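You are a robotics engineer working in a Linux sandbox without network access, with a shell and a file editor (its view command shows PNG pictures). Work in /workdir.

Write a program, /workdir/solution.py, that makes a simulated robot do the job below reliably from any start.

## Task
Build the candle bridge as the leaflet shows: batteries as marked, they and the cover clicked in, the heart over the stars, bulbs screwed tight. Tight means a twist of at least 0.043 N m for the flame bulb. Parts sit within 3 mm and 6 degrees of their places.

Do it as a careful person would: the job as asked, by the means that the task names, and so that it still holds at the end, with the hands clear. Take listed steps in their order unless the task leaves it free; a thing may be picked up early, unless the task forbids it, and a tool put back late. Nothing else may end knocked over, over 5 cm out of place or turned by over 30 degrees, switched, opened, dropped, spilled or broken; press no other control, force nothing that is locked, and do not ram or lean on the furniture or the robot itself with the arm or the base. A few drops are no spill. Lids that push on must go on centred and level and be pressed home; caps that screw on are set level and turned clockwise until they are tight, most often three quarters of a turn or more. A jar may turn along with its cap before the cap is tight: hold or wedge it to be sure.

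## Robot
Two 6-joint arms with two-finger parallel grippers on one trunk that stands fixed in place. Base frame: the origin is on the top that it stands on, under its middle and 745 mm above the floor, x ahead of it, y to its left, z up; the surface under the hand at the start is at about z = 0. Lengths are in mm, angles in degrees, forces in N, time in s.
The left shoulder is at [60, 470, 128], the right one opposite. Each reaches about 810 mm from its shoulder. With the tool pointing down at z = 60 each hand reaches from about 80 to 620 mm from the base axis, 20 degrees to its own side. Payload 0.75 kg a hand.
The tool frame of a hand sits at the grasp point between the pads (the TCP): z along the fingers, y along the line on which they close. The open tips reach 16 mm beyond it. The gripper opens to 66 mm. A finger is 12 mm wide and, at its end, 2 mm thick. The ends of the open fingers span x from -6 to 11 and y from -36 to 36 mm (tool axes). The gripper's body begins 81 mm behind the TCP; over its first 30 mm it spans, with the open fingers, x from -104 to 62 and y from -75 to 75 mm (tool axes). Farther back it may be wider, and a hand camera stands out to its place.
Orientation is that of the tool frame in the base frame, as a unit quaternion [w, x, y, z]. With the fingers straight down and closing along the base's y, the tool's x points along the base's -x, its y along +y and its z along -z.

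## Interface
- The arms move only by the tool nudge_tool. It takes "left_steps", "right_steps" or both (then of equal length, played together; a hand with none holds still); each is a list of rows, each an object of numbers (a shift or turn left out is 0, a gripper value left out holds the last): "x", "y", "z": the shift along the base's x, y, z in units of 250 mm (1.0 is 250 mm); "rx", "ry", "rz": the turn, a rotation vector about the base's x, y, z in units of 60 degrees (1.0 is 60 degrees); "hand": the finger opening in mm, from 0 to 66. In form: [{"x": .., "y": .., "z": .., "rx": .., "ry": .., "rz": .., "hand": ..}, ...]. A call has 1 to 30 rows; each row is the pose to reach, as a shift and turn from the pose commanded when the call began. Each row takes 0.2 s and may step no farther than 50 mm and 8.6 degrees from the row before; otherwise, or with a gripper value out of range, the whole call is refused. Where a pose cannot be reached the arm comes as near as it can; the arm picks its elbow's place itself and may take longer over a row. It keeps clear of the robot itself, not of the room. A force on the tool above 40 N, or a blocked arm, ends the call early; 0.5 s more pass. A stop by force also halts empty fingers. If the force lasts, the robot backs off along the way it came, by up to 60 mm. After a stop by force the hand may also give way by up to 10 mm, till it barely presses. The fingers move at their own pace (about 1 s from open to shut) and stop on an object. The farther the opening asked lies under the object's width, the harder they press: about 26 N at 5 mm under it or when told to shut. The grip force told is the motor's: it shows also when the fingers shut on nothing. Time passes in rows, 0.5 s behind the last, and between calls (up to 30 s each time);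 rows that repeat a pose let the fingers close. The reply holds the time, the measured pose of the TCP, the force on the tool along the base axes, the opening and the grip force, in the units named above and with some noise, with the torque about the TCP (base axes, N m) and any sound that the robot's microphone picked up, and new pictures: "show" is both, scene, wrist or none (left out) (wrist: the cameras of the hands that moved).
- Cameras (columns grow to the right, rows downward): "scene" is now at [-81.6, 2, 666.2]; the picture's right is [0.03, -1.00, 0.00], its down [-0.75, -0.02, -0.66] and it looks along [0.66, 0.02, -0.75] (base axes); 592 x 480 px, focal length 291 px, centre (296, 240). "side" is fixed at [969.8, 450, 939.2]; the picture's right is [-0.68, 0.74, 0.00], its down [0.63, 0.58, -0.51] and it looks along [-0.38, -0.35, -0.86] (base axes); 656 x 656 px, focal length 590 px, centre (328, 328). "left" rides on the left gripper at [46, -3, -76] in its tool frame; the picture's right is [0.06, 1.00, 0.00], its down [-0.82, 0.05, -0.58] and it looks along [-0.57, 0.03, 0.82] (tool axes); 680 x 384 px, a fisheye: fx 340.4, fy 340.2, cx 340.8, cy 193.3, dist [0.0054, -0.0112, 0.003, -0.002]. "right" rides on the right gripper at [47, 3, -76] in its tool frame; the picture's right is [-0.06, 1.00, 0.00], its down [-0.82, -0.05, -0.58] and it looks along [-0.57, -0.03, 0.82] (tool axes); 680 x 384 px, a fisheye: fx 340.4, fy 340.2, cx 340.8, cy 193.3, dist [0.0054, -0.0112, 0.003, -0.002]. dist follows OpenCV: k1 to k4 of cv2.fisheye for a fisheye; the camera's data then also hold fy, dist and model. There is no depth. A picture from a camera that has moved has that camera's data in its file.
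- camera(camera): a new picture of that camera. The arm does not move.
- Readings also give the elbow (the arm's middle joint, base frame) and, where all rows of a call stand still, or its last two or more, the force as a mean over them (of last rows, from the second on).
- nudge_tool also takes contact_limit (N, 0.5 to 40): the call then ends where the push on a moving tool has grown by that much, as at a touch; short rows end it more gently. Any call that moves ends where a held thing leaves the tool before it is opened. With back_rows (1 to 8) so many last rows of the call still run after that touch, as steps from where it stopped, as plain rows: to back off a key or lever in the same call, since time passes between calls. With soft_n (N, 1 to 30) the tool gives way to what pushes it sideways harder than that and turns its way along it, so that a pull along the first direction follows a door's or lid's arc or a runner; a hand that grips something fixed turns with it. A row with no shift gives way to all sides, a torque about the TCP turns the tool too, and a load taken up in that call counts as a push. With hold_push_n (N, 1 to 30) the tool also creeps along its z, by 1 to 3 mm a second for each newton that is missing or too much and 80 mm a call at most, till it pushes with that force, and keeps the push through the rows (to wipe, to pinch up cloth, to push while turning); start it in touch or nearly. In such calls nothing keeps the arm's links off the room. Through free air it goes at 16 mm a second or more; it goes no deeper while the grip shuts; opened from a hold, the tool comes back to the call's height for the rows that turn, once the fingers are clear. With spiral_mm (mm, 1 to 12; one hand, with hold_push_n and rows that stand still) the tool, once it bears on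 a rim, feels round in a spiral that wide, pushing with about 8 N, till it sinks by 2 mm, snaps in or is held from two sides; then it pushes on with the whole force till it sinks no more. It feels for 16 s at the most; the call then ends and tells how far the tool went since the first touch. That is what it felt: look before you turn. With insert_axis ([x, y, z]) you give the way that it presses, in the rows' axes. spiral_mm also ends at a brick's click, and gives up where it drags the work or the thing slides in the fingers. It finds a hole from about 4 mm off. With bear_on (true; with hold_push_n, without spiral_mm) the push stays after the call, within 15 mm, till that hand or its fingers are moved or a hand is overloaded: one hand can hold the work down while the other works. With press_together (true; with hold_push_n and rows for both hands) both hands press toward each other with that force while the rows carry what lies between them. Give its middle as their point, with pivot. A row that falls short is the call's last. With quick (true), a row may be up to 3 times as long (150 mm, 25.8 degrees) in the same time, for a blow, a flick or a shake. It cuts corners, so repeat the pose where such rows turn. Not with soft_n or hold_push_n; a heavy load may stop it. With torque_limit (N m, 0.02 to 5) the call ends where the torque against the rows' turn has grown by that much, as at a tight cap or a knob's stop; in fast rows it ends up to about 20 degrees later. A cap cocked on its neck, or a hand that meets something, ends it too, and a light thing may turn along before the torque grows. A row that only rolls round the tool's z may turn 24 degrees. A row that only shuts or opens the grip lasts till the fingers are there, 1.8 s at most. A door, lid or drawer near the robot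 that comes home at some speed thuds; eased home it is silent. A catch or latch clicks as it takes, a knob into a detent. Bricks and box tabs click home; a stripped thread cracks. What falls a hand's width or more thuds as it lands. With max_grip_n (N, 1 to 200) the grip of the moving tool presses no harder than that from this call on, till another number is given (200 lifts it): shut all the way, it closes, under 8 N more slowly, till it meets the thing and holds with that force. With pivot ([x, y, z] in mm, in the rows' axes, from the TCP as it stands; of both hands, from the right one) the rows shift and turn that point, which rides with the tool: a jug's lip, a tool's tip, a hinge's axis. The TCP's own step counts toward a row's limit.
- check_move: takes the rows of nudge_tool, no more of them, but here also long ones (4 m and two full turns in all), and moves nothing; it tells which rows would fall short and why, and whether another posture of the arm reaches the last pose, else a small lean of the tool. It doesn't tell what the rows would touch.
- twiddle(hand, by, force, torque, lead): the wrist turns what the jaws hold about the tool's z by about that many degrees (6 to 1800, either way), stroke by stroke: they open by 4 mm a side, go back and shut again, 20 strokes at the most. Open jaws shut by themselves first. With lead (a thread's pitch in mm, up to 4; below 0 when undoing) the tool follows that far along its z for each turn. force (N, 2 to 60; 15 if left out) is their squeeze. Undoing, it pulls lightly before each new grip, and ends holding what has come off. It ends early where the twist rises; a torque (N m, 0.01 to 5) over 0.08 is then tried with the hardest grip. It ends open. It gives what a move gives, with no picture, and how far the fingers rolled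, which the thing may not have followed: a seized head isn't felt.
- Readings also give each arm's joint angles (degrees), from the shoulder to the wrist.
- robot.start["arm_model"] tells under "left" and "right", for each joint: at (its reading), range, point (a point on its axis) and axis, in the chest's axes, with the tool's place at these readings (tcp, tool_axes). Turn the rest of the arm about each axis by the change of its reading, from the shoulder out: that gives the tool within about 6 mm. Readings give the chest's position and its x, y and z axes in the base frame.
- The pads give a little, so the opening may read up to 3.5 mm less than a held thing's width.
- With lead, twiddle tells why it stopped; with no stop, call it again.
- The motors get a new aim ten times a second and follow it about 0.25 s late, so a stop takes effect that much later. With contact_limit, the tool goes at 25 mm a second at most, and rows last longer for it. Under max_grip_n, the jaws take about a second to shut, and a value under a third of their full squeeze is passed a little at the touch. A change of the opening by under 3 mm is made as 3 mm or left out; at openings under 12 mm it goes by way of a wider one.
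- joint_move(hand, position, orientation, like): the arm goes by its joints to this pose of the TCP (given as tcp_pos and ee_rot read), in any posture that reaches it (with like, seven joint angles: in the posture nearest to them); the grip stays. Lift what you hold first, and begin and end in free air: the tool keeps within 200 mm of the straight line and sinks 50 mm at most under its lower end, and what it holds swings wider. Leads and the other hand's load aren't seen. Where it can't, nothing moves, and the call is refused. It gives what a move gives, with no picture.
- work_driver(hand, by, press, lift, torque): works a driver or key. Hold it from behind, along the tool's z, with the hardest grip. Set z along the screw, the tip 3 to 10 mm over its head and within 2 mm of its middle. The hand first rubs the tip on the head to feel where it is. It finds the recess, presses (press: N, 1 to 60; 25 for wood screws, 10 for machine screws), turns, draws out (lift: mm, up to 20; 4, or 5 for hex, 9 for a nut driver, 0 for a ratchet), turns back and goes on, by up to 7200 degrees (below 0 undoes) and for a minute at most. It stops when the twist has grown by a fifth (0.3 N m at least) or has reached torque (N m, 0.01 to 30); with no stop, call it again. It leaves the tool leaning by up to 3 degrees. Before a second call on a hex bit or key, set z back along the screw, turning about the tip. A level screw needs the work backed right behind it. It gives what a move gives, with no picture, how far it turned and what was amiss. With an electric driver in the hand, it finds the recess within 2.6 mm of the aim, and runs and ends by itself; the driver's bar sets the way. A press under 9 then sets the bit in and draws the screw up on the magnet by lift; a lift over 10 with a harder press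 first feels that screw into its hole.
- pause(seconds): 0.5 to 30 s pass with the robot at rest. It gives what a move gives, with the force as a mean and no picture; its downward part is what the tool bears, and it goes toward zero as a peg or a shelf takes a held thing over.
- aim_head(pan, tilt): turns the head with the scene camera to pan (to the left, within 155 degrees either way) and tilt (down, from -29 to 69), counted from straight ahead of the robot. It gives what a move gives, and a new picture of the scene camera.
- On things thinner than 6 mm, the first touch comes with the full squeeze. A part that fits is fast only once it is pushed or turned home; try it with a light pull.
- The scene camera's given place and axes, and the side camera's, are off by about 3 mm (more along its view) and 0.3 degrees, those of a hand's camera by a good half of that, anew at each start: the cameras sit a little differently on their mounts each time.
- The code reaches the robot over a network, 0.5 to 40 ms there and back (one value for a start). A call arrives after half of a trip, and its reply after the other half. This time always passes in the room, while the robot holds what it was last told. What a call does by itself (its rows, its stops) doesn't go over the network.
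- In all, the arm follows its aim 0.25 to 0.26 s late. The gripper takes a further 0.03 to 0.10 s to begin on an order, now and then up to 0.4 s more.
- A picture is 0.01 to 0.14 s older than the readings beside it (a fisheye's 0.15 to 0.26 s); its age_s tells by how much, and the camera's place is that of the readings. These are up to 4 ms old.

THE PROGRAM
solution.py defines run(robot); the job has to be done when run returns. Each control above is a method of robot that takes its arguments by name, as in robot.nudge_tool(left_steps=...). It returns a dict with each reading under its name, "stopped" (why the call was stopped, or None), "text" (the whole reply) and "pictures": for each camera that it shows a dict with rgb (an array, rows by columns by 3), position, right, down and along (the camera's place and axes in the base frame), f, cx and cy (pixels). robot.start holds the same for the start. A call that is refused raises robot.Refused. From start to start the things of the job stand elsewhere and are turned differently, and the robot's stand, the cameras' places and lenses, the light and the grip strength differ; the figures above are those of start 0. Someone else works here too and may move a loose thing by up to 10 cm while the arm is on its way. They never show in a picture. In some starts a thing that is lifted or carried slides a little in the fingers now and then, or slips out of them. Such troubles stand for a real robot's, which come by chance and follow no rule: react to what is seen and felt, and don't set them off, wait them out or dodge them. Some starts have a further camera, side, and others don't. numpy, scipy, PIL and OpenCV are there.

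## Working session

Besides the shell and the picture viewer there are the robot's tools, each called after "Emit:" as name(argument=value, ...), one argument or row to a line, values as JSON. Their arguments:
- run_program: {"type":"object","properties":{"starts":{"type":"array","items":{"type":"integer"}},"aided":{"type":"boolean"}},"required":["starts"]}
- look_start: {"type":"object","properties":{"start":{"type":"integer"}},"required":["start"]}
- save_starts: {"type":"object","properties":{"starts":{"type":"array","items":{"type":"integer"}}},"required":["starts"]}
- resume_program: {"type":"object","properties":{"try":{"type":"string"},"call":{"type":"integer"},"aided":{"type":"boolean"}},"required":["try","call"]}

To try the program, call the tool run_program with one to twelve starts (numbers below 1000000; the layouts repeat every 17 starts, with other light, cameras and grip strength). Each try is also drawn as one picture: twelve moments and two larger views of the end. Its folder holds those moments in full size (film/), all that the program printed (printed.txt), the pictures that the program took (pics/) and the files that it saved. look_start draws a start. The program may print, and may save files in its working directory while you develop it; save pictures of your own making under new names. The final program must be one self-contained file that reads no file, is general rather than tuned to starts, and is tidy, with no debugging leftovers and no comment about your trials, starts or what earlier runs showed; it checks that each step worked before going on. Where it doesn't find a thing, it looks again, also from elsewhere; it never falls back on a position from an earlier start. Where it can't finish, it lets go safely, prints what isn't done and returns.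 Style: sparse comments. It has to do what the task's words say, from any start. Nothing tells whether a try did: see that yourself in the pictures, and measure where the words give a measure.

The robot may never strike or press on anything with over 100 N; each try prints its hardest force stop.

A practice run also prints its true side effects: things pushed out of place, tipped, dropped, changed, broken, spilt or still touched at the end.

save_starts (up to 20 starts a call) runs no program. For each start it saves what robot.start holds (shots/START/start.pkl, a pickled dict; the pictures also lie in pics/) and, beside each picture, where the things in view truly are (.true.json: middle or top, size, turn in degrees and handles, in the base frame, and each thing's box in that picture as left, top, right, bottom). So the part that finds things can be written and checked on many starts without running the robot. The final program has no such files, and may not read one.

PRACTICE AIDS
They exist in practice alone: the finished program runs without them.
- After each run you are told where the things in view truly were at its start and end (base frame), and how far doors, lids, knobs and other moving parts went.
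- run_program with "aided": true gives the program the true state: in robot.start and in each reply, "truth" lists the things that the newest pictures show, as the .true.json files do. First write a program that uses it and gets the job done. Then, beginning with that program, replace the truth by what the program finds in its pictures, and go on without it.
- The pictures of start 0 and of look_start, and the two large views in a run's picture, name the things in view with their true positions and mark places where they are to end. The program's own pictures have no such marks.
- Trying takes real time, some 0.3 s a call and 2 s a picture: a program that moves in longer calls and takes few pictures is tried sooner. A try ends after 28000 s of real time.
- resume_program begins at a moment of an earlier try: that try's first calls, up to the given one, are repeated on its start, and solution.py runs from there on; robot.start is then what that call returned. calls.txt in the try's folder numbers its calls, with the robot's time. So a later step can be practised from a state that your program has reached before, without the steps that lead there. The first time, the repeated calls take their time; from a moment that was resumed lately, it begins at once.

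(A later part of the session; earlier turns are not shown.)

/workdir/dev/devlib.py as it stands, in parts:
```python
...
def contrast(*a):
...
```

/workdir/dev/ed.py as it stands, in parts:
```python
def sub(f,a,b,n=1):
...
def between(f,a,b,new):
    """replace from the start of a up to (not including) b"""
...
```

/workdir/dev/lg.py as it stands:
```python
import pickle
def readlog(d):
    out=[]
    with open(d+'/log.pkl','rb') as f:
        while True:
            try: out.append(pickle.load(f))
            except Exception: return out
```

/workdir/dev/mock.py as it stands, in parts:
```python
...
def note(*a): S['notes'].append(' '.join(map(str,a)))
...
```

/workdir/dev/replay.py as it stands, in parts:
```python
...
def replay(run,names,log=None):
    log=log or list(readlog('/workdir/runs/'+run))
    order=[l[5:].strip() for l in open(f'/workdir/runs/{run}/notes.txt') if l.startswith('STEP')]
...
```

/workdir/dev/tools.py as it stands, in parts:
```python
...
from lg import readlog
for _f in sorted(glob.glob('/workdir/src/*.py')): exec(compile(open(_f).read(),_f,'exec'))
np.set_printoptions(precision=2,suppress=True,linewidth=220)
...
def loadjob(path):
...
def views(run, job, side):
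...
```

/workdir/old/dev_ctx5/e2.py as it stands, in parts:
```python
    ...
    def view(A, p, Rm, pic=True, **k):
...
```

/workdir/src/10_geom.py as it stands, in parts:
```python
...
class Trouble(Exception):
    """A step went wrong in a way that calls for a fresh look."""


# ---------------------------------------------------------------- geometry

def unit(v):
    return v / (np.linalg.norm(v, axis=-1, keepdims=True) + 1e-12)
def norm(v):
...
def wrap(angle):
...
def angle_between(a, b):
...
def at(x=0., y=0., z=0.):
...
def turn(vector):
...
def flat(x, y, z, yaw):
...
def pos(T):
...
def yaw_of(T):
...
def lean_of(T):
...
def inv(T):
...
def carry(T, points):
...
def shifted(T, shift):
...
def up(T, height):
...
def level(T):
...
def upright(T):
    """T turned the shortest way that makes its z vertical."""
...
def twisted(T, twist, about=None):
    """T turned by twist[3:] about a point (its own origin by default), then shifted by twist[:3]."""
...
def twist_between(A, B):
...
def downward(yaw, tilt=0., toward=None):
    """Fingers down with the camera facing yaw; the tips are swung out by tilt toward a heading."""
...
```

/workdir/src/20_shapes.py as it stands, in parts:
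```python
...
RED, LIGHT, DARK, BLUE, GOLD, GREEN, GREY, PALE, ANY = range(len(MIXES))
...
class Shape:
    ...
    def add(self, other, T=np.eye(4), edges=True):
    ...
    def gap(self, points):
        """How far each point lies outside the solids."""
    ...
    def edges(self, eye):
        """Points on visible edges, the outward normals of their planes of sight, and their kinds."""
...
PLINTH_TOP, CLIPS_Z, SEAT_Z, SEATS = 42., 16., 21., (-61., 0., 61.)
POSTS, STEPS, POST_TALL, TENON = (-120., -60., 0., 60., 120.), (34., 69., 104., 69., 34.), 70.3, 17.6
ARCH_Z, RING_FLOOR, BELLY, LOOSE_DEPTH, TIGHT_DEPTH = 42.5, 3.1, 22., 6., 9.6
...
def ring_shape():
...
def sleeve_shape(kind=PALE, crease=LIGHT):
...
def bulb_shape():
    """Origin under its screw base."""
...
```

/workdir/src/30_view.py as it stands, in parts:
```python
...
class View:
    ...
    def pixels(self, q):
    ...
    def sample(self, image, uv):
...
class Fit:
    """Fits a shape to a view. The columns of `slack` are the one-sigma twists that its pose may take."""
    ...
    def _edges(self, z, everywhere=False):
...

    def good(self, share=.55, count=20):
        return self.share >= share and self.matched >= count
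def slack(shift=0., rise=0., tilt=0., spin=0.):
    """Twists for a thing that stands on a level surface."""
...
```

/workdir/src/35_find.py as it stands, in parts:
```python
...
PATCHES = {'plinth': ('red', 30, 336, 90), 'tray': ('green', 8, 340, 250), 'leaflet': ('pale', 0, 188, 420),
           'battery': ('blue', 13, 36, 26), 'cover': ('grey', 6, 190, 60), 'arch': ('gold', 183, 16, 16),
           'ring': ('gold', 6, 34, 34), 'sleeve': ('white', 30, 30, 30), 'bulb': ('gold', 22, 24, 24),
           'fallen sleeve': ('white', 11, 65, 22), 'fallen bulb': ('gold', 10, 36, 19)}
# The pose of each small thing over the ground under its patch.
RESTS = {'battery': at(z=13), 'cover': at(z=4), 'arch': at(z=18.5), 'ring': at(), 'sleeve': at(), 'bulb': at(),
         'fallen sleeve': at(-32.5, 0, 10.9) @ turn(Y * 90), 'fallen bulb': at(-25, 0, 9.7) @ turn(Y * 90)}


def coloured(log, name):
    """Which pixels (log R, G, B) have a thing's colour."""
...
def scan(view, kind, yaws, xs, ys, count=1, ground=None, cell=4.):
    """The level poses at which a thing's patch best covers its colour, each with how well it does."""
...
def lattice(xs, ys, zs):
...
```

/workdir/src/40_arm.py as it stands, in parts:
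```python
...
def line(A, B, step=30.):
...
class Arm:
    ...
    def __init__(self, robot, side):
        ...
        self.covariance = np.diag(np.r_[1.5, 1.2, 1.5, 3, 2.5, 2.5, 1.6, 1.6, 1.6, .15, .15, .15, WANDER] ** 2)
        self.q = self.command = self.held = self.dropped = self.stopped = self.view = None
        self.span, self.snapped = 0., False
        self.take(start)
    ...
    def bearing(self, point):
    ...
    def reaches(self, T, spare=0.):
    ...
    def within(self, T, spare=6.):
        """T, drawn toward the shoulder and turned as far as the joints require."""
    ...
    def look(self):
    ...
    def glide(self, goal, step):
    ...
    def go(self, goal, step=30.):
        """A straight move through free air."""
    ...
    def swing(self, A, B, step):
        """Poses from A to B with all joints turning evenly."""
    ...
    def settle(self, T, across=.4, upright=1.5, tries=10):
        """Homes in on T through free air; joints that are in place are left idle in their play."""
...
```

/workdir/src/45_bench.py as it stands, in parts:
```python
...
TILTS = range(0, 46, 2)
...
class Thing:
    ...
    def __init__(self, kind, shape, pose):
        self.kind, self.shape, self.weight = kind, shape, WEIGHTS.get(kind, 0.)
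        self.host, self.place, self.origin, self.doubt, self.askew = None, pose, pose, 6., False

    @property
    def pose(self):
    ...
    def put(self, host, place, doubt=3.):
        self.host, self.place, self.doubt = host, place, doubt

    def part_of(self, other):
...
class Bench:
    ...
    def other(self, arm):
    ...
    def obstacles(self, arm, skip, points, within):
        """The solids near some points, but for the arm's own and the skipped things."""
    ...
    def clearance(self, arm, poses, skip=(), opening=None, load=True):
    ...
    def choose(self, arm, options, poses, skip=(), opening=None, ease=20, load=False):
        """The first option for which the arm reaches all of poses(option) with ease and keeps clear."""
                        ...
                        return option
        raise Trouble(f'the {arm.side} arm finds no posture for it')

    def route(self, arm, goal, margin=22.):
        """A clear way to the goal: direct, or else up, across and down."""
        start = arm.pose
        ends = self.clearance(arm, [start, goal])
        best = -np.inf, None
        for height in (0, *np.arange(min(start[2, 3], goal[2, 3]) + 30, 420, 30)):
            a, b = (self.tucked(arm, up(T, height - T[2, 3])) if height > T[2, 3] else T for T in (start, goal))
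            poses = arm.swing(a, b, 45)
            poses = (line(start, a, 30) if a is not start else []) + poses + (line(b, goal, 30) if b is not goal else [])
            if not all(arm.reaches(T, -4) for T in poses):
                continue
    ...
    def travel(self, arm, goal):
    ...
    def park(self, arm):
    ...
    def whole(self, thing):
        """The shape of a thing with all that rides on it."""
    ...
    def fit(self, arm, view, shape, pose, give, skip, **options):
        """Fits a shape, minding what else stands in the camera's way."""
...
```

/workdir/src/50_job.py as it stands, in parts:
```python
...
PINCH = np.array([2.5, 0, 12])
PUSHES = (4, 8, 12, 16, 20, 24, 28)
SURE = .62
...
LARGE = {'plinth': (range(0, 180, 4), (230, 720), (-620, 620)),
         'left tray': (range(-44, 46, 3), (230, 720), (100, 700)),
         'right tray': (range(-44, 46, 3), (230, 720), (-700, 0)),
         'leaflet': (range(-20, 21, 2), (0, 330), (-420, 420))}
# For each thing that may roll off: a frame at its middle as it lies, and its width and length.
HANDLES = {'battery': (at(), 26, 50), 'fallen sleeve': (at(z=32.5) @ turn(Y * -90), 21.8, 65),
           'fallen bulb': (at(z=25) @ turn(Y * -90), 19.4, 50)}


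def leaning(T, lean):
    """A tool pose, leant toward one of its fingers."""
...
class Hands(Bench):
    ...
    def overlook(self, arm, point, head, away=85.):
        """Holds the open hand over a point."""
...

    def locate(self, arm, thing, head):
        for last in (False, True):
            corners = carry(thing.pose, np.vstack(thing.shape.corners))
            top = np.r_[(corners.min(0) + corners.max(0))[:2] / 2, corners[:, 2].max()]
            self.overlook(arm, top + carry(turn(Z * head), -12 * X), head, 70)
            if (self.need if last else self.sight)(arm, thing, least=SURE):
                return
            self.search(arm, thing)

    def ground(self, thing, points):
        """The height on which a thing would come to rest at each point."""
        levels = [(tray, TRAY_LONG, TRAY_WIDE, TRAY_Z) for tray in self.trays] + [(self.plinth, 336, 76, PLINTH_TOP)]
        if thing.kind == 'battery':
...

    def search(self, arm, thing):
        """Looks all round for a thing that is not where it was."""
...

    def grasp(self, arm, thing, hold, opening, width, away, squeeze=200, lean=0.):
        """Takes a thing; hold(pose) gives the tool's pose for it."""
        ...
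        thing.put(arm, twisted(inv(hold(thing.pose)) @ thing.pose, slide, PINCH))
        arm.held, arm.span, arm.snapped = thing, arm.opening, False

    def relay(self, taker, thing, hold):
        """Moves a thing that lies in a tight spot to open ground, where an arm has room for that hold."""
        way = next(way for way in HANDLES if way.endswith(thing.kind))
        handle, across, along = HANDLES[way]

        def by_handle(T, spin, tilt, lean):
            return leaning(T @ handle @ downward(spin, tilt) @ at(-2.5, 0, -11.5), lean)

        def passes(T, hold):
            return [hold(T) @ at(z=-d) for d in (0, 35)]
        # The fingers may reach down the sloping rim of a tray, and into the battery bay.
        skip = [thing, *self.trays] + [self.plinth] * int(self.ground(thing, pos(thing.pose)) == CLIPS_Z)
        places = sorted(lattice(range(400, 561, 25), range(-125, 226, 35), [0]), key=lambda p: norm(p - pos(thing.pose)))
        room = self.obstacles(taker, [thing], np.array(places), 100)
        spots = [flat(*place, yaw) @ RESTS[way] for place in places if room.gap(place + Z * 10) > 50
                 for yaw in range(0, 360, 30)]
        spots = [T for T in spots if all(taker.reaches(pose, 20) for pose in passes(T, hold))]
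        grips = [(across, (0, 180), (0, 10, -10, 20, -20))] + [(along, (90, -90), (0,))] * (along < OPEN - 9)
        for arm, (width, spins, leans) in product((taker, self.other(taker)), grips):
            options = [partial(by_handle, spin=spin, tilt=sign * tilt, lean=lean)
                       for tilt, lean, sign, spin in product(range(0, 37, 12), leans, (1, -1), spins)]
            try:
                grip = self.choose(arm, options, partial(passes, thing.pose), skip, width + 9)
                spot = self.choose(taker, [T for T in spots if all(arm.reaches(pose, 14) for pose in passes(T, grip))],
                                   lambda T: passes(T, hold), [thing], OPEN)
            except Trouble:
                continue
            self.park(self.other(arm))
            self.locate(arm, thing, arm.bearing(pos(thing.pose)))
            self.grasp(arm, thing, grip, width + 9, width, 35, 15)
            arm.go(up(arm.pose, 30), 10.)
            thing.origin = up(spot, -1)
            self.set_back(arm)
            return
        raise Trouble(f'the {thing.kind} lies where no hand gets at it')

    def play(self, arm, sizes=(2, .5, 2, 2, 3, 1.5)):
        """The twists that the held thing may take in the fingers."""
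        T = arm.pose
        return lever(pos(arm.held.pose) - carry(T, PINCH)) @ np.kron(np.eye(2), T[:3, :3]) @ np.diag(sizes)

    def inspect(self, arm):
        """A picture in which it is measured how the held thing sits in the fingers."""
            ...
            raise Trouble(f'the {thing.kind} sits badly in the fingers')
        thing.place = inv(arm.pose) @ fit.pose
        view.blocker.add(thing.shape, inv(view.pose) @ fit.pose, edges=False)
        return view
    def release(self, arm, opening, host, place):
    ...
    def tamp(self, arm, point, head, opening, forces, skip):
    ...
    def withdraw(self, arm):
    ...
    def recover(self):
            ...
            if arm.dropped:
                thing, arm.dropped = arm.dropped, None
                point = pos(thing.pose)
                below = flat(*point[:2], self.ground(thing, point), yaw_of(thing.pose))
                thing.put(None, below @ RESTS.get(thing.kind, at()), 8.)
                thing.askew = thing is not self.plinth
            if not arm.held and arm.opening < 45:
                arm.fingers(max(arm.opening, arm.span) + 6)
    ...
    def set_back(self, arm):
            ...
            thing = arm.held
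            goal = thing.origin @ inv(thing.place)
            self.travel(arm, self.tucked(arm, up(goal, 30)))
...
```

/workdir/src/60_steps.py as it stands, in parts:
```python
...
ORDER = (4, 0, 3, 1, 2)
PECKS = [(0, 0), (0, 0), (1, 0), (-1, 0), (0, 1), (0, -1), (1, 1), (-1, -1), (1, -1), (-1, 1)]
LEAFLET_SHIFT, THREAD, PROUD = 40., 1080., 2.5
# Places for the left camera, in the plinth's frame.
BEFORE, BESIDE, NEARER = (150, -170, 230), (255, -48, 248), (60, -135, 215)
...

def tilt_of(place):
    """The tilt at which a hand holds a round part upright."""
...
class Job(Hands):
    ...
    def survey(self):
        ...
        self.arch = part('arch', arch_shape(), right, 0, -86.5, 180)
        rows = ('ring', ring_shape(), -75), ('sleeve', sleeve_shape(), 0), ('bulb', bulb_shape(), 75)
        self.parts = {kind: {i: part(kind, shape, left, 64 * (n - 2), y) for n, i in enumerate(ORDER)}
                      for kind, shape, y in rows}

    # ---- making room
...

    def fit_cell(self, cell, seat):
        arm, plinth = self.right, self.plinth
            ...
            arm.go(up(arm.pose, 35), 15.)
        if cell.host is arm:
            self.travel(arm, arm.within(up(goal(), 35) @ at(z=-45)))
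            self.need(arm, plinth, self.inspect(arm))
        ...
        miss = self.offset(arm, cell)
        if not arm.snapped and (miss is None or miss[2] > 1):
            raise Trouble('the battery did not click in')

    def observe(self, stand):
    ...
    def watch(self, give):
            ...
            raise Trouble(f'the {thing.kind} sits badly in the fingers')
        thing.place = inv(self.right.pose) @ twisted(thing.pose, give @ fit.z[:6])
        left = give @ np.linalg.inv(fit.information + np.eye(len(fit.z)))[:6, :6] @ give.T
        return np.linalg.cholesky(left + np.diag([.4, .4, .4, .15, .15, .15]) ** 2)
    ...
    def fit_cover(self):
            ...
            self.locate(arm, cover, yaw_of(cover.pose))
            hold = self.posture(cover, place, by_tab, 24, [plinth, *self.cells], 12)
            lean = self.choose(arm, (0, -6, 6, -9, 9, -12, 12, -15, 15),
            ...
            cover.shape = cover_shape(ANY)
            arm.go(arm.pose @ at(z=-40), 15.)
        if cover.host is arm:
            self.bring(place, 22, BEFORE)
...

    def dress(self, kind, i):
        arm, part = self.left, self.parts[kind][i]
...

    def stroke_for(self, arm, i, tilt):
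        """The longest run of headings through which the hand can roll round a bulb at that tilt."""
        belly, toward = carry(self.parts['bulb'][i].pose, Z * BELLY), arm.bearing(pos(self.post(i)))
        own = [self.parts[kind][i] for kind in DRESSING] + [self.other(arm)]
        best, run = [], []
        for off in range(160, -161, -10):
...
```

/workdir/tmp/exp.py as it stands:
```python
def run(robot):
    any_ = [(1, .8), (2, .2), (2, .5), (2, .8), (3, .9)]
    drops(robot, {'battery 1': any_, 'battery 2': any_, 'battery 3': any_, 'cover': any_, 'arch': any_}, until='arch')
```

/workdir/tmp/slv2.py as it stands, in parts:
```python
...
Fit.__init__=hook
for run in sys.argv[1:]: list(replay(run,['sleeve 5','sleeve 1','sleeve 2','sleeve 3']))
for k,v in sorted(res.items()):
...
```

```bash
cd /workdir; cat > tmp/t3.py <<'E'
import sys; sys.path.insert(0,'/workdir/dev')
from tools import *
import cProfile,pstats
job=loadjob('032_start4/markings'); cell=job.cells[0]; arm=job.right
for i,v in views('032_start4',job,'right'):
    if i==57: break
point=np.r_[322,-1,0.]
v.blocker.add(job.obstacles(arm,[cell],point[None],400),inv(v.pose),edges=False)
print(len(v.blocker.solids))
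T=flat(318,11,16,0)
cProfile.run("fits=[Fit(v,cell.shape,T@turn(Z*e)@RESTS['battery']@turn(Y*45),slack(8,8,14,14),camera=False) for e in range(0,360,45)]",'tmp/p')
pstats.Stats('tmp/p').sort_stats('cumtime').print_stats(12)
E
python3 tmp/t3.py | cut -c1-150 | grep -v "^$"; nproc
```

```text
118
Wed Dec 30 04:15:23 2026    tmp/p
         447815 function calls (447813 primitive calls) in 3.771 seconds
   Ordered by: cumulative time
   List reduced from 193 to 12 due to restriction <12>
   ncalls  tottime  percall  cumtime  percall filename:lineno(function)
        1    0.000    0.000    3.771    3.771 {built-in method builtins.exec}
        1    0.000    0.000    3.770    3.770 <string>:1(<module>)
        8    0.001    0.000    3.770    0.471 /workdir/src/30_view.py:71(__init__)
        8    0.023    0.003    3.010    0.376 /workdir/src/30_view.py:109(_starts)
      128    0.005    0.000    2.833    0.022 /workdir/src/30_view.py:53(clear)
      256    0.954    0.004    2.820    0.011 /workdir/src/20_shapes.py:110(hides)
    34045    1.838    0.000    1.838    0.000 {method 'reduce' of 'numpy.ufunc' objects}
    15411    0.009    0.000    0.898    0.000 {method 'max' of 'numpy.ndarray' objects}
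    15232    0.008    0.000    0.898    0.000 {method 'min' of 'numpy.ndarray' objects}
      120    0.017    0.000    0.757    0.006 /workdir/src/30_view.py:174(_refine)
2
```

```bash
cd /workdir; sed -i "s#for _f in sorted(glob.glob('/workdir/src/\*.py'))#import os\nfor _f in sorted(glob.glob('/workdir/'+os.environ.get('SRC','src')+'/*.py'))#" dev/tools.py; cat > tmp/t4.py <<'E'
import sys; sys.path.insert(0,'/workdir/dev')
import tools
from replay import *
res={}
_s=tools.Bench.sight
def sight(self,arm,thing,view=None,least=.45):
    f=_s(self,arm,thing,view,least)
    if f is not None and thing.kind in ('battery','cover','arch','ring','sleeve','bulb'):
        q,out,_,_=f._edges(f.z)
        t=coloured(f.view.sample(f.view.log,f.view.pixels(q-2*out)[None]),PATCHES[thing.kind][0]).mean()
        res.setdefault(thing.kind,[]).append((round(float(t),2),round(f.share,2),f.matched))
    return f
tools.Bench.sight=sight
for run in sys.argv[1:]:
    log=list(readlog('/workdir/runs/'+run))
    for j in replay(run,['battery 2','cover','arch','ring 1','sleeve 1','bulb 1'],log): pass
for k,v in res.items():
    v=np.array(v); print(k,len(v),'tint',np.percentile(v[:,0],[0,20,50,100]),'share',np.percentile(v[:,1],[0,20,50]),'n',v[:,2].min())
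E
(SRC=old/src_031 timeout 570 python3 tmp/t4.py 031_start34 031_start35 031_start36 031_start37 > tmp/o1 2>&1 &  SRC=old/src_031 timeout 570 python3 tmp/t4.py 031_start41 031_start44 031_start45 031_start48 > tmp/o2 2>&1; wait); tail -n 8 tmp/o1 tmp/o2
```

```text
==> tmp/o1 <==
cover: the cover is not where it was
battery 8 tint [0.66 0.66 0.69 0.72] share [0.99 1.   1.  ] n 66.0
cover 7 tint [0.58 0.79 0.97 1.  ] share [0.81 0.83 0.86] n 98.0
arch 12 tint [0.15 0.17 0.2  0.38] share [0.84 0.86 0.89] n 108.0
ring 8 tint [0.81 0.83 0.88 0.89] share [0.81 0.83 0.84] n 87.0
sleeve 8 tint [0.92 0.94 1.   1.  ] share [0.76 0.77 0.87] n 83.0
bulb 8 tint [0.93 0.95 0.98 1.  ] share [1. 1. 1.] n 35.0

==> tmp/o2 <==
battery 8 tint [0.66 0.66 0.7  0.74] share [0.99 1.   1.  ] n 66.0
cover 8 tint [0.85 0.91 0.95 1.  ] share [0.83 0.85 0.85] n 107.0
arch 12 tint [0.15 0.15 0.2  0.37] share [0.85 0.87 0.89] n 112.0
ring 8 tint [0.77 0.83 0.87 0.9 ] share [0.82 0.84 0.84] n 84.0
sleeve 8 tint [0.6  0.81 0.95 1.  ] share [0.76 0.77 0.87] n 82.0
bulb 8 tint [0.92 0.93 0.97 1.  ] share [0.97 1.   1.  ] n 45.0
```

```bash
cd /workdir; cat dev/ed.py; cat > tmp/e1.py <<'E'
import sys; sys.path.insert(0,'/workdir/dev')
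from ed import *
sub('src/10_geom.py','''    """A step went wrong in a way that calls for a fresh look."""
''','''    """A step went wrong in a way that calls for a fresh look."""


class OutOfReach(Trouble):
    """No posture of an arm serves."""
''')
sub('src/30_view.py','''    def good(self, share=.55, count=20):''','''    def lining(self):
        """The picture's colours just inside the fitted edges."""
        q, out, _, _ = self._edges(self.z)
        return self.view.sample(self.view.log, self.view.pixels(q - 2 * out)[None])

    def good(self, share=.55, count=20):''')
sub('src/35_find.py','''RESTS = {'battery': at(z=13), 'cover': at(z=4), 'arch': at(z=18.5), 'ring': at(), 'sleeve': at(), 'bulb': at(),
         'fallen sleeve': at(-32.5, 0, 10.9) @ turn(Y * 90), 'fallen bulb': at(-25, 0, 9.7) @ turn(Y * 90)}
''','''RESTS = {'battery': at(z=13), 'cover': at(z=4), 'arch': at(z=18.5), 'ring': at(), 'sleeve': at(), 'bulb': at(),
         'fallen sleeve': at(-32.5, 0, 10.9) @ turn(Y * 90), 'fallen bulb': at(-25, 0, 9.7) @ turn(Y * 90)}
# The further spins and pitches at which a fallen thing may lie.
TUMBLES = {'battery': [(180, 0), (0, 45), (180, 45), (0, -45), (180, -45), (0, -90)], 'fallen bulb': [(180, 0)]}
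''')
sub('src/45_bench.py','''        self.host, self.place, self.origin, self.doubt, self.askew = None, pose, pose, 6., False
''','''        self.origin, self.askew = pose, False
        self.put(None, pose, 6.)
''')
sub('src/45_bench.py','''        self.host, self.place, self.doubt = host, place, doubt
''','''        self.host, self.place, self.doubt, self.lost = host, place, doubt, False
''')
sub('src/45_bench.py',"raise Trouble(f'the {arm.side} arm finds no posture for it')","raise OutOfReach(f'the {arm.side} arm finds no posture for it')")
sub('src/45_bench.py','''        start = arm.pose
        ends = self.clearance(arm, [start, goal])
''','''        start, step = arm.pose, 16 if arm.held else 30
        ends = self.clearance(arm, [start, goal])
''')
sub('src/45_bench.py','''            poses = arm.swing(a, b, 45)
            poses = (line(start, a, 30) if a is not start else []) + poses + (line(b, goal, 30) if b is not goal else [])
''','''            rise, fall = ([] if A is B else line(A, B, step) for A, B in ((start, a), (b, goal)))
            poses = rise + arm.swing(a, b, 1.5 * step) + fall
''')
sub('src/40_arm.py','''        self.q = self.command = self.held = self.dropped = self.stopped = self.view = None
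''','''        self.q = self.command = self.held = self.grip = self.dropped = self.stopped = self.view = None
''')
sub('src/50_job.py','''# For each thing that may roll off: a frame at its middle as it lies, and its width and length.
HANDLES = {'battery': (at(), 26, 50), 'fallen sleeve': (at(z=32.5) @ turn(Y * -90), 21.8, 65),
           'fallen bulb': (at(z=25) @ turn(Y * -90), 19.4, 50)}
''','''# For each thing that may roll off: a frame at its middle as it lies, and its width and length.
HANDLES = {'battery': (at(), 26, 50), 'ring': (at(z=7), 36, 36), 'sleeve': (at(z=32.5) @ turn(Y * -90), 21.8, 65),
           'bulb': (at(z=25) @ turn(Y * -90), 19.4, 50)}
LOOKOUTS = lattice((300, 440, 580), range(-585, 600, 130), [0])
''')
between('src/50_job.py','    def locate(self, arm, thing, head):','    def ground(self','''    def locate(self, arm, thing, head):
        """Measures a thing from above; if it is gone, searches for it."""
        for last in (thing.lost, True):
            if last:
                self.search(arm, thing)
            corners = carry(thing.pose, np.vstack(thing.shape.corners))
            top = np.r_[(corners.min(0) + corners.max(0))[:2] / 2, corners[:, 2].max()]
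            self.overlook(arm, top + carry(turn(Z * head), -12 * X), head, 70)
            if (self.need if last else self.sight)(arm, thing, least=SURE):
                return

''')
between('src/50_job.py','    def search(self, arm, thing):','    def grasp(self','''    def lose(self, thing):
        """Notes that a thing has fallen."""
        point = pos(thing.pose)
        thing.put(None, flat(*point[:2], self.ground(thing, point), yaw_of(thing.pose)) @ RESTS.get(thing.kind, at()))
        thing.lost = True

    def search(self, arm, thing):
        """Looks all round for a thing that is not where it was."""
        if thing.kind in LARGE:
            for each in self.arms:
                self.park(each)
            found = self.spot(thing.kind, self.whole(thing))
            thing.put(None, found @ turn(Z * 180 * (abs(wrap(yaw_of(found) - yaw_of(thing.pose))) > 90)), 6.)
            return
        last, tried = pos(thing.pose), []
        for point in [last, *sorted(LOOKOUTS, key=lambda point: norm(point - last))]:
            for guess in self.recognise(arm, thing, point, 220, .5):
                if all(norm(pos(guess) - other) > 25 for other in tried):
                    tried.append(pos(guess))
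                    for found in self.recognise(arm, thing, pos(guess), 40, .7):
                        thing.put(None, found, 6.)
                        thing.askew = True
                        return
        raise Trouble(f'the {thing.kind} is nowhere to be seen')

    def recognise(self, arm, thing, point, span, least):
        """Looks at the ground round a point; returns the poses at which a small thing may lie there, the best first."""
        if norm((point - pos(arm.base))[:2]) > 620:
            arm = self.left if point[1] > 0 else self.right
        self.park(self.other(arm))
        head, height = arm.bearing(point), self.ground(thing, point) + PATCHES[thing.kind][1]
        try:
            self.overlook(arm, carry(flat(*point[:2], height, head), (-20 - span / 6, 0, 0)), head, 60 + span / 2)
        except Trouble:
            return []
        view, fits = arm.look(), []
        others = self.obstacles(arm, [thing], point[None], 400)
        view.blocker.add(others, inv(view.pose), edges=False)
        for way in (way for way in RESTS if way.endswith(thing.kind)):
            long, wide = PATCHES[way][2:]
            yaws = yaw_of(thing.pose) + (np.arange(-90, 90, 10) if long > wide else np.zeros(1))
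            spots = scan(view, way, yaws, *(point[:2, None] + (-span, span)), 2 + span // 70, partial(self.ground, thing))
            starts = [T @ turn(Z * spin) @ RESTS[way] @ turn(Y * pitch) for T, cover in spots if cover > .12
                      for spin, pitch in [(0, 0), *TUMBLES.get(way, ())]]
            fits += [Fit(view, thing.shape, T, slack(10, 8, 10, 12), camera=False) for T in starts]
        twins = [pos(other.pose) for other in self.things if other.kind == thing.kind and other is not thing]
        # Seen end on, a battery has too few edges to be told from the blue marks in the bay.
        fits = [fit for fit in fits if fit.good(least, 45 if thing.kind == 'battery' and span < 100 else 25)
                and coloured(fit.lining(), PATCHES[thing.kind][0]).mean() > .12
                and all(norm(pos(fit.pose) - twin) > 19 for twin in twins)]
        return [fit.pose for fit in sorted(fits, key=lambda fit: fit.seen / 2 - fit.matched)]

''')
sub('src/50_job.py','''        arm.held, arm.span, arm.snapped = thing, arm.opening, False
''','''        arm.held, arm.grip, arm.span, arm.snapped = thing, thing.place, arm.opening, False
''')
between('src/50_job.py','    def relay(self, taker','    def play(self','''    def relay(self, taker, thing, hold):
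        """Moves a thing that lies in a tight spot to open ground, where an arm has room for that hold."""
        handle, across, along = HANDLES[thing.kind]
        rest = RESTS.get('fallen ' + thing.kind, RESTS[thing.kind])

        def by_handle(T, spin, tilt, lean, shift):
            return leaning(T @ handle @ at(shift) @ downward(spin, tilt) @ at(-2.5, 0, -11.5), lean)

        def passes(T, hold):
            return [hold(T) @ at(z=-d) for d in (0, 35)]

        def serves(arm, poses, opening):
            return all(arm.reaches(T, 20) for T in poses) and self.clearance(arm, poses, [thing], opening).min() > 3
        places = sorted(lattice(range(400, 561, 25), range(-125, 226, 35), [0]), key=lambda p: norm(p - pos(thing.pose)))
        room = self.obstacles(taker, [thing], np.array(places), 100)
        spots = [flat(*place, yaw) @ rest for place in places if room.gap(place + Z * 10) > 50
                 for yaw in range(0, 360, 30)]
        shifts = (0, 12, -12) if thing.kind in ('battery', 'sleeve') else (0,)
        grips = [(across, (0, 180), (0, 10, -10, 20, -20), shifts)] + [(along, (90, -90), (0,), (0,))] * (along < 57)
        # The fingers may reach down the sloping rim of a tray and, if need be, graze the walls of the battery bay.
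        skips = [[thing, *self.trays], [thing, self.plinth]][:1 + (self.ground(thing, pos(thing.pose)) == CLIPS_Z)]
        for skip, arm, (width, spins, leans, shifts) in product(skips, (taker, self.other(taker)), grips):
            options = [partial(by_handle, spin=spin, tilt=sign * tilt, lean=lean, shift=shift)
                       for tilt, lean, shift, sign, spin in product(range(0, 49, 12), leans, shifts, (1, -1), spins)]
            try:
                grip = self.choose(arm, options, partial(passes, thing.pose), skip, width + 9)
            except OutOfReach:
                continue
            for spot in spots:
                if serves(taker, passes(spot, hold), 48) and serves(arm, passes(spot, grip), width + 12):
                    self.park(self.other(arm))
                    self.locate(arm, thing, arm.bearing(pos(thing.pose)))
                    self.grasp(arm, thing, grip, width + 9, width, 35, 15)
                    arm.go(up(arm.pose, 30), 10.)
                    thing.origin = up(spot, -1)
                    self.set_back(arm)
                    return
        raise Trouble(f'the {thing.kind} lies where no hand gets at it')

''')
sub('src/50_job.py','''    def inspect(self, arm):''','''    def reseat(self, arm, T):
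        """Takes in the pose at which the held thing is seen, unless the fingers could not hold it so."""
        place = inv(arm.pose) @ T
        if norm(carry(place @ inv(arm.grip), PINCH) - PINCH) > 20:
            arm.held.place = arm.grip
            raise Trouble(f'the {arm.held.kind} sits badly in the fingers')
        arm.held.place = place

    def inspect(self, arm):''')
sub('src/50_job.py','''        thing.place = inv(arm.pose) @ fit.pose
''','''        self.reseat(arm, fit.pose)
''')
sub('src/50_job.py','''                thing, arm.dropped = arm.dropped, None
                point = pos(thing.pose)
                below = flat(*point[:2], self.ground(thing, point), yaw_of(thing.pose))
                thing.put(None, below @ RESTS.get(thing.kind, at()), 8.)
                thing.askew = thing is not self.plinth
''','''                self.lose(arm.dropped)
                arm.dropped = None
''')
sub('src/50_job.py','goal = thing.origin @ inv(thing.place)','goal = thing.origin @ inv(arm.grip)')
sub('src/60_steps.py','''        thing.place = inv(self.right.pose) @ twisted(thing.pose, give @ fit.z[:6])
''','''        self.reseat(self.right, twisted(thing.pose, give @ fit.z[:6]))
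''')
E
python3 tmp/e1.py; grep -n "def between" -A8 dev/ed.py | head -3; cat dev/mock.py
```

```text
def sub(f,a,b,n=1):
    f='/workdir/src/'+f if '/' not in f else f
    s=open(f).read(); assert s.count(a)>=1,(f,a); assert n==0 or s.count(a)==1,('many',f,a); open(f,'w').write(s.replace(a,b))
def between(f,a,b,new):
    """replace from the start of a up to (not including) b"""
    f='/workdir/src/'+f if '/' not in f else f
    s=open(f).read(); i=s.index(a); j=s.index(b,i+1) if b else len(s); open(f,'w').write(s[:i]+new+s[j:])
4:def between(f,a,b,new):
5-    """replace from the start of a up to (not including) b"""
6-    f='/workdir/src/'+f if '/' not in f else f
"""Kinematic dry run: perfect arms, fits that return their prior.  mock.py layouts [-v] [-p dx]"""
import sys; sys.path.insert(0,'/workdir/dev')
import tools; from tools import *
G=vars(tools); np.set_printoptions(precision=0)
L=pickle.load(open('/workdir/tmp/layouts.pkl','rb')); START=pickle.load(open('/workdir/shots/0/start.pkl','rb'))
V='-v' in sys.argv; DX=float(sys.argv[sys.argv.index('-p')+1]) if '-p' in sys.argv else 0
SEED=int(sys.argv[sys.argv.index('-s')+1]) if '-s' in sys.argv else 0
def who(k=2,n=2):
    f=sys._getframe(k); o=[]
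    while f and len(o)<n:
        if f.f_code.co_name not in('<lambda>','fit','<listcomp>','<genexpr>'): o.append(f.f_code.co_name)
        f=f.f_back
    return '<'.join(o)
class Robot:
    start=START
    class Refused(Exception): pass
    def camera(s,camera): return {'pictures':START['pictures']}
    def aim_head(s,**k): return {'pictures':START['pictures']}
S={}
def note(*a): S['notes'].append(' '.join(map(str,a)))
def finit(s,view,shape,pose,slack,camera=True,search=True):
    s.view,s.shape,s.prior,s.slack=view,shape,pose,slack; s.doubt=view.doubt if camera else np.zeros((6,0)); s.k=s.doubt.shape[1]
    s.basis=np.c_[-lever(pos(pose)-pos(view.pose))@s.doubt,slack]; s.z=np.zeros(s.basis.shape[1]); s.information=np.eye(len(s.z))
    s.seen=len(s._edges(s.z)[0]); s.matched=int(.8*s.seen); s.share=.8; s.camera,s.pose=view.pose,pose
    w=who(2,2)
    if V or s.seen<25: note('seen',w,s.seen)
Fit.__init__=finit
G['contrast']=lambda v,m,T,a,b:(note('hidden',who()) if min(v.clear(carry(inv(v.pose)@T,p)).mean() for p in(a,b))<.9 else None,1.)[1]
def put(a,T): a.q=a.joints_for(T); a.command=T
def follow(a,poses):
    job=S['job']; S['rows']+=len(poses)+5
    if not all(a.reaches(T,-5) for T in poses): note('UNREACH',who(2,3),max(a.stretch(T) for T in poses).__round__(),a.joints_for(poses[-1]))
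    w=who(2,3)
    if w.startswith('travel'):
        c=job.clearance(a,poses)
        if V or c.min()<3 or 'face' in w and c[-1]<25: note('clear',w,'%.0f end %.0f'%(c.min(),c[-1]),*(['stretch %.0f'%a.stretch(poses[-1]),a.joints_for(poses[-1])] if V else []))
    put(a,poses[-1]); return True
def fingers(a,o,**k):
    if o==0:
        f=sys._getframe(1).f_locals; o=f.get('width',19.4)-1
    a.opening=o
def bear(a,T,force,rows=3):
    if force>=8: a.snapped=True
    return True
def roll(a,x):
    a.q=a.q+np.r_[0,0,0,0,0,x]; S['rows']+=5+abs(x)/8
    if abs(a.q[5])>174: note('ROLL LIMIT',a.q[5].round())
    if a.opening<21: S['turn']+=x
Arm.follow=follow; Arm.settle=lambda a,T,*x,**k:put(a,T); Arm.fingers=fingers; Arm.bear=bear; Arm.roll=roll; Arm.rest=lambda a:None
Arm.find_fingertips=lambda a:None; Arm.twist=property(lambda a:.14 if S['turn']>1080 else .035)
def spot(j,kind,shape,view=None):
    old=[t for t in j.things if t.kind==kind]
    return old[0].pose if old else shifted(S['L'][{'plinth':'P','left tray':'L','right tray':'R','leaflet':'F'}[kind]],(DX*(kind=='plinth'),0,0))
Hands.spot=spot
_choose=Bench.choose
def choose(j,arm,*a,**k):
    r=_choose(j,arm,*a,**k); w=who(2,1)
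    if w not in('overlook','peer'): note(w[:6],list(r.keywords.values()) if isinstance(r,partial) else (pos(r) if np.ndim(r)==2 else r))
    return r
Bench.choose=choose
_stroke=Job.stroke
def stroke(j,arm,length,free):
    if free>=THREAD-181: note(arm.side,'stroke',round(length),'tilt',round(180-lean_of(arm.pose)))
    return _stroke(j,arm,length,free)
Job.stroke=stroke
for n in map(int,sys.argv[1].split(',')):
    rng=np.random.default_rng(n+100*SEED); S.update(L=L[n],rows=0,notes=[],turn=0); job=S['job']=Job(Robot()); print('=== layout',n); t0=time.time(); line_=''
    for a in job.arms: a.errors[:6]=rng.normal(size=6)*[1,.6,.8,2,1.5,1.5]; a.covariance*=.01
    for name,step in job.steps():
        S['notes']=[]; S['turn']=0
        if '-f' in sys.argv and name.split()[0] in('battery','sleeve','bulb'):
            kind,i=name.split(); t=job.cells[int(i)-1] if kind=='battery' else job.parts[kind][int(i)-1]
            while True:
                p=pos(t.pose)+(pos(job.plinth.pose)-pos(t.pose))*rng.uniform(0,1)+rng.normal(size=3)*30
                T=flat(*p[:2],job.ground(t,p),rng.uniform(0,360))@RESTS[kind if kind=='battery' else 'fallen '+kind]
                pts=carry(T,np.vstack(t.shape.corners))
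                if job.obstacles(job.left,[t],pts,50).gap(pts).min()>0 and p[0]>340: break
            t.put(None,T); t.askew=True; note('FELL',p[:2])
        if '-q' in sys.argv and name.startswith(('tight','last')): continue
        ok=job.attempt(name,step,3)
        if not ok and '-f' in sys.argv:
            note('FAILED'); ok=True; t.put(job.arch,at(POSTS[int(i)-1],0,STEPS[int(i)-1]+(3 if kind=='sleeve' else 64))) if kind!='battery' else t.put(job.plinth,at(z=21)); job.left.held=None
        if V: print(name,':','\n    '.join(S['notes']))
        elif S['notes']: line_+=' | '+name.replace('tightening bulb','screw').replace('battery','cell')+': '+'; '.join(S['notes']).replace('dress ','')
        if not ok: line_+=' FAILED '+name; break
    job.finish(); print(line_,'| %.0f s, cpu %.0f'%(S['rows']*.2,time.time()-t0))
```

```bash
cd /workdir; cat > tmp/e2.py <<'E'
import sys; sys.path.insert(0,'/workdir/dev')
from ed import *
f='src/60_steps.py'
between(f,'    def fit_cell(self, cell, seat):','        if cell.host is arm:\n            self.travel(arm, arm.within(up(goal(), 35)','''    def take_cell(self, cell, place):
        arm, plinth = self.right, self.plinth

        def hold(T, spin, tilt):
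            # A shallow grip keeps the fingers off the walls of the bay.
            return T @ downward(spin, tilt) @ at(-2.5, 0, -11.5 - .1 * abs(tilt))
        try:
            self.locate(arm, cell, yaw_of(cell.pose))
            cell.put(None, level(cell.pose) @ turn(Y * (angle_between(cell.pose[:3, 0], Z) - 90)))
            end = lattice((15, 17, 19), (-4, 0, 4), [12.5])
            if contrast(arm.view, LIGHT, cell.pose, end, end * (-1, 1, 1) - 13.5 * X) < 0:
                cell.put(None, cell.pose @ flat(-13.5, 0, 0, 180))
                raise Trouble('the battery lies the other way round')
            miss = twist_between(plinth.pose @ place, cell.pose)
            if norm(miss[:2]) < 3.5 and norm(miss[3:]) < 9:
                cell.put(plinth, place)
                return
            grip = self.posture(cell, place, hold, 34, [plinth, *self.cells], 26,
                                lambda T: self.clearance(arm, [T], [cell], 42)[0] > 1)
        except OutOfReach:
            self.relay(arm, cell, partial(hold, spin=0, tilt=0))
            raise
        self.grasp(arm, cell, grip, 42, 26, 35)
        arm.go(up(arm.pose, 35), 15.)

    def fit_cell(self, cell, seat):
        arm, plinth = self.right, self.plinth
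        place = flat(SEATS[seat], 0, SEAT_Z, self.marks[seat])

        def goal():
            return plinth.pose @ place @ inv(cell.place)
        if cell.host is None:
            self.take_cell(cell, place)
''')
sub(f,'''        if not arm.snapped and (miss is None or miss[2] > 1):
            raise''','''        if not arm.snapped and (miss is None or miss[2] > 1):
            self.lose(cell)
            raise''')
sub(f,'''by_tab, 24, [plinth, *self.cells], 12)''','''by_tab, 24, [cover, plinth, *self.cells], 12)''')
sub(f,'''            arm.go(arm.pose @ at(z=-40), 15.)
        if cover.host is arm:''','''            arm.go(arm.pose @ at(z=-45), 15.)
            # Drawn away from the arch, it can be turned without being raised.
            self.travel(arm, arm.within(shifted(arm.pose, Y * max(0, self.arch.pose[1, 3] + 200 - cover.pose[1, 3]))))
        if cover.host is arm:''')
between(f,'    def dress(self, kind, i):','    def stroke_for(','''    def stack(self, i):
        return [self.parts[kind][i] for kind in DRESSING]

    def headings(self, i):
        """The left hand's headings at a post, the easiest first."""
        bearing = self.left.bearing(pos(self.post(i)))
        return sorted(range(-110, -5, 8), key=lambda head: abs(head - (bearing - 90) / 2))

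    def take_part(self, part, i):
        arm = self.left
        grip, reach, opening, width, squeeze, _, depths = DRESSING[part.kind]

        def hold(T, head, tilt):
            return T @ at(z=grip) @ downward(head, tilt) @ (reach if tilt in TILTS else at(z=-10))

        def onto_post(option):
            return threading(lambda z: hold(at(*pos(self.post(i)) + Z * z), *option), option[0], depths[-1])

        def easiest(tilts):
            options = [(head, tilt) for tilt in tilts for head in self.headings(i)]
            return self.choose(arm, options, onto_post, self.stack(i), width + 6)[1]
        try:
            self.locate(arm, part, 0)
            # A part that lies on its side is taken aslant, and goes on its post with the hand aslant the other way.
            fallen = lean_of(part.pose) > 45
            tilt = easiest(SLANTS if fallen else TILTS)
            head = self.choose(arm, [0] if fallen else sorted(range(-135, 136, 15), key=abs),
                               lambda h: [hold(part.pose, h, tilt) @ at(z=-d) for d in (0, 35)], [part], opening)
        except OutOfReach:
            if part.askew and (part.kind == 'ring' or lean_of(part.pose) > 45):
                self.relay(arm, part, partial(hold, head=0, tilt=easiest(TILTS if part.kind == 'ring' else SLANTS)))
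            raise
        self.grasp(arm, part, lambda T: hold(T, head, tilt), opening, width, 35, squeeze)
        arm.go(up(arm.pose, 30), 15.)

    def thread_part(self, part, i):
        """Lowers the held part over its post as far as the hand can go."""
        arm = self.left
        *_, width, _, _, depths = DRESSING[part.kind]

        def over(top, head, height):
            T = upright(downward(head, tilt_of(part.place)) @ part.place)
            return at(*(pos(top) + Z * height - pos(T))) @ T @ inv(part.place)
        self.inspect(arm)
        head = self.choose(arm, self.headings(i), lambda h: threading(partial(over, self.post(i), h), h, depths[-1]),
                           self.stack(i), width + 6)
        self.travel(arm, self.peer(arm, i, [over(self.post(i), head, z) for z in (50, 60)], head))
        self.sight(arm, self.plinth, self.inspect(arm))
        for peck in PECKS:
            self.travel(arm, self.peer(arm, i, [over(self.post(i), head, z) for z in (12, 20)], head))
            top = shifted(self.find_post(arm, i, self.inspect(arm)), np.r_[peck, 0])
            arm.go(over(top, head, 6), 8.)
            arm.settle(over(top, head, 5), .3)
            arm.glide(over(top, head, -7), 2.5)
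            if part.pose[2, 3] < top[2, 3] - 3.5:
                break
            arm.go(over(top, head, 8), 6.)
        else:
            raise Trouble(f'the {part.kind} did not go on')
        depth = self.choose(arm, depths, lambda d: [over(top, head, -d)], self.stack(i), width + 6)
        arm.glide(over(top, head, -depth), 6.)
        if part.pose[2, 3] > top[2, 3] - min(depth - 3.5, 12):
            raise Trouble(f'the {part.kind} caught on its post')

    def dress(self, kind, i):
        arm, part = self.left, self.parts[kind][i]
        *_, width, _, height, _ = DRESSING[kind]
        seat = at(POSTS[i], 0, STEPS[i] + height)
        self.park(self.right)
        if part.lost and norm(pos(inv(self.post(i)) @ part.pose)[:2]) < 8:
            part.put(self.arch, seat)
        if part.host is None:
            self.take_part(part, i)
        if part.host is arm:
            self.thread_part(part, i)
            self.release(arm, width + 7, self.arch, seat)
            self.withdraw(arm)
        if kind == 'sleeve':
            # Up here it stands against the white leaflet.
            part.shape = sleeve_shape(ANY, ANY)
        miss = self.review(part)
        if miss is None:
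            part.shape = SHAPES[kind]()
            self.lose(part)
            self.search(arm, part)
            raise Trouble(f'the {kind} fell off')
        if miss[2] > PROUD and kind != 'bulb':
            rim = carry(part.pose, Z * (RING_FLOOR if kind == 'ring' else 65))
            self.tamp(arm, rim + miss[:3], self.headings(i)[0], 16, PUSHES[:2], [self.arch, *self.stack(i)])
            raise Trouble(f'the {kind} stood proud')

''')
sub(f,'''        own = [self.parts[kind][i] for kind in DRESSING] + [self.other(arm)]
''','''        own = [*self.stack(i), self.other(arm)]
''')
sub(f,'''def tilt_of(place):''','''def threading(pose, head, depth):
    """The poses that a hand passes with a part for a post; pose(z) holds the part that high over the post."""
    return [shifted(pose(18), turn(Z * head)[:3, 0] * 12), pose(4), pose(-depth)]


def tilt_of(place):''')
sub(f,'''LEAFLET_SHIFT, THREAD, PROUD = 40., 1080., 2.5
''','''SLANTS = range(46, 60, 2)
LEAFLET_SHIFT, THREAD, PROUD = 40., 1080., 2.5
SHAPES = {'ring': ring_shape, 'sleeve': sleeve_shape, 'bulb': bulb_shape}
''')
sub(f,'''        rows = ('ring', ring_shape(), -75), ('sleeve', sleeve_shape(), 0), ('bulb', bulb_shape(), 75)
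        self.parts = {kind: {i: part(kind, shape, left, 64 * (n - 2), y) for n, i in enumerate(ORDER)}
                      for kind, shape, y in rows}
''','''        self.parts = {kind: {i: part(kind, SHAPES[kind](), left, 64 * (n - 2), y) for n, i in enumerate(ORDER)}
                      for kind, y in zip(SHAPES, (-75, 0, 75))}
''')
sub('dev/mock.py',"if V or c.min()<3 or","if a.held and a.held.kind=='cover': note('cover z',max(T[2,3] for T in poses).round())\n        if V or c.min()<3 or")
E
python3 tmp/e2.py; (python3 dev/mock.py 2,9,0 -q > tmp/o1 2>&1 & python3 dev/mock.py 4,11,16 -q > tmp/o2 2>&1; wait); cat tmp/o1 tmp/o2 | cut -c1-900
```

```text
=== layout 2
battery 3: the right arm finds no posture for it
 | plinth: draw_p (6, 0); carry_ 6 | cell 1: postur [0, 0] | cell 2: postur [0, 10] | cell 3: relay [0, 0, 10, -12]; postur [0, 28] | cover: postur [0, 10]; fit_co -12; cover z 75.0; cover z 224.0 | arch: postur [0, 20] | ring 5: easies (-70, 0); take_p 0; thread -70; thread 62 | ring 1: easies (-78, 24); take_p 0; thread -78; thread 22 | ring 4: easies (-70, 0); take_p 0; thread -70; thread 62 | ring 2: easies (-62, 14); take_p 0; thread -62; thread 12 | ring 3: easies (-70, 8); take_p 0; thread -70; thread 62 | sleeve 5: easies (-70, 0); take_p 0; thread -70; thread 62 | sleeve 1: easies (-78, 28); take_p 0; thread -78; thread 35 | sleeve 4: easies (-70, 0); take_p 0; thread -70; thread 62 | sleeve 2: easies (-70, 20); take_p 0; thread -70; thread 35 | sleeve 3: easies (-70, 14); take_p 0; thread -70; thread 62 | bulb 5: easies (-70, 0); take_p 0; thread -70; seen find_post<thread_part
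=== layout 9
 | plinth: draw_p (4, 0); carry_ 0 | markings: clear travel<face<read_plinth 20 end 20 | cell 1: postur [0, 0] | cell 2: postur [0, 12] | cell 3: postur [0, 28] | cover: postur [0, 14]; fit_co -12; cover z 74.0; cover z 223.0 | arch: postur [0, 22] | ring 5: easies (-70, 0); take_p 0; thread -70; thread 35 | ring 1: easies (-78, 22); take_p 0; thread -78; thread 22 | ring 4: easies (-70, 0); take_p 0; thread -70; thread 62 | ring 2: easies (-78, 10); take_p 0; thread -78; thread 35 | ring 3: easies (-78, 0); take_p 0; thread -78; thread 62 | sleeve 5: easies (-70, 0); take_p 0; thread -70; thread 62 | sleeve 1: easies (-62, 22); take_p 0; thread -62; thread 35 | sleeve 4: easies (-70, 0); take_p 0; thread -70; thread 62 | sleeve 2: easies (-78, 14); take_p 0; thread -78; thread 62 | sleeve 3: easies (-78, 8); take_p 0; thread -78; thread 62 | bulb 5: easies (-70, 0); take_p 0; thread -70
=== layout 0
 | plinth: carry_ 22 | cell 1: postur [0, 0] | cell 2: postur [0, 8] | cell 3: postur [0, 24] | cover: postur [0, 8]; fit_co -12; cover z 76.0; cover z 284.0 | arch: postur [0, 18] | ring 5: easies (-70, 0); take_p 0; thread -70; thread 62 | ring 1: easies (-86, 26); take_p 0; thread -86; thread 22 | ring 4: easies (-70, 0); take_p 0; thread -70; thread 62 | ring 2: easies (-78, 16); take_p 0; thread -78; thread 35 | ring 3: easies (-70, 10); take_p 0; thread -70; thread 62 | sleeve 5: easies (-70, 0); take_p 0; thread -70; thread 62 | sleeve 1: easies (-78, 30); take_p 0; thread -78; thread 35 | sleeve 4: easies (-70, 0); take_p 0; thread -70; thread 62 | sleeve 2: easies (-78, 22); take_p 0; thread -78; thread 50 | sleeve 3: easies (-70, 16); take_p 0; thread -70; thread 62 | bulb 5: easies (-70, 0); take_p 0; thread -70; seen find_post<thread_part 24; thread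 7.0 | bulb 1: easies (-78,
=== layout 4
 | plinth: draw_p (18, 0); carry_ 10 | cell 1: postur [0, 0] | cell 2: postur [0, 8] | cell 3: postur [0, 20] | cover: postur [0, 10]; fit_co -12; cover z 75.0; cover z 374.0 | arch: postur [180, -18] | ring 5: easies (-70, 0); take_p 0; thread -70; thread 62 | ring 1: easies (-86, 26); take_p 0; thread -86; thread 22 | ring 4: easies (-70, 0); take_p 0; thread -70; thread 62 | ring 2: easies (-78, 16); take_p 0; thread -78; thread 35 | ring 3: easies (-70, 10); take_p 0; thread -70; thread 62 | sleeve 5: easies (-70, 0); take_p 0; thread -70; thread 62 | sleeve 1: easies (-70, 28); take_p 0; thread -70; thread 35 | sleeve 4: easies (-70, 0); take_p 0; thread -70; thread 62 | sleeve 2: easies (-78, 22); take_p 0; thread -78; thread 35 | sleeve 3: easies (-70, 16); take_p 0; thread -70; thread 62 | bulb 5: easies (-70, 0); take_p 0; thread -70; seen find_post<thread_part 24; thread 7.0 | 
=== layout 11
 | plinth: draw_p (12, 0); carry_ 6 | markings: clear travel<face<read_plinth 7 end 7 | cell 1: postur [0, 0] | cell 2: postur [0, 10] | cell 3: postur [0, 26] | cover: postur [0, 12]; fit_co -12; cover z 75.0; cover z 283.0 | arch: postur [0, 20] | ring 5: easies (-70, 0); take_p 0; thread -70; thread 35 | ring 1: easies (-78, 28); take_p 0; thread -78; thread 22 | ring 4: easies (-70, 0); take_p 0; thread -70; thread 62 | ring 2: easies (-62, 14); take_p 0; thread -62; thread 12 | ring 3: easies (-78, 6); take_p 0; thread -78; thread 62 | sleeve 5: easies (-70, 0); take_p 0; thread -70; thread 62 | sleeve 1: easies (-70, 30); take_p 0; thread -70; thread 35 | sleeve 4: easies (-70, 0); take_p 0; thread -70; thread 62 | sleeve 2: easies (-70, 18); take_p 0; thread -70; thread 50 | sleeve 3: easies (-78, 12); take_p 0; thread -78; thread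 62 | bulb 5: easies (-70, 0); take_p 0; thread -70
=== layout 16
 | plinth: carry_ 14 | cell 1: postur [0, 0] | cell 2: postur [0, 4] | cell 3: postur [0, 22] | cover: postur [0, 6]; fit_co -12; cover z 76.0; cover z 344.0 | arch: postur [0, 16] | ring 5: easies (-70, 0); take_p 0; thread -70; thread 35 | ring 1: easies (-78, 24); take_p 0; thread -78; thread 22 | ring 4: easies (-70, 0); take_p 0; thread -70; thread 62 | ring 2: easies (-78, 16); take_p 0; thread -78; thread 35 | ring 3: easies (-78, 8); take_p 0; thread -78; thread 62 | sleeve 5: easies (-70, 0); take_p 0; thread -70; thread 62 | sleeve 1: easies (-70, 28); take_p 0; thread -70; thread 35 | sleeve 4: easies (-70, 0); take_p 0; thread -70; thread 62 | sleeve 2: easies (-70, 20); take_p 0; thread -70; thread 50 | sleeve 3: easies (-78, 14); take_p 0; thread -78; thread 62 | bulb 5: easies (-70, 0); take_p 0; thread -70; seen find_post<thread_part 24; thread 7.0 | bulb 1: easies (-78, 
```

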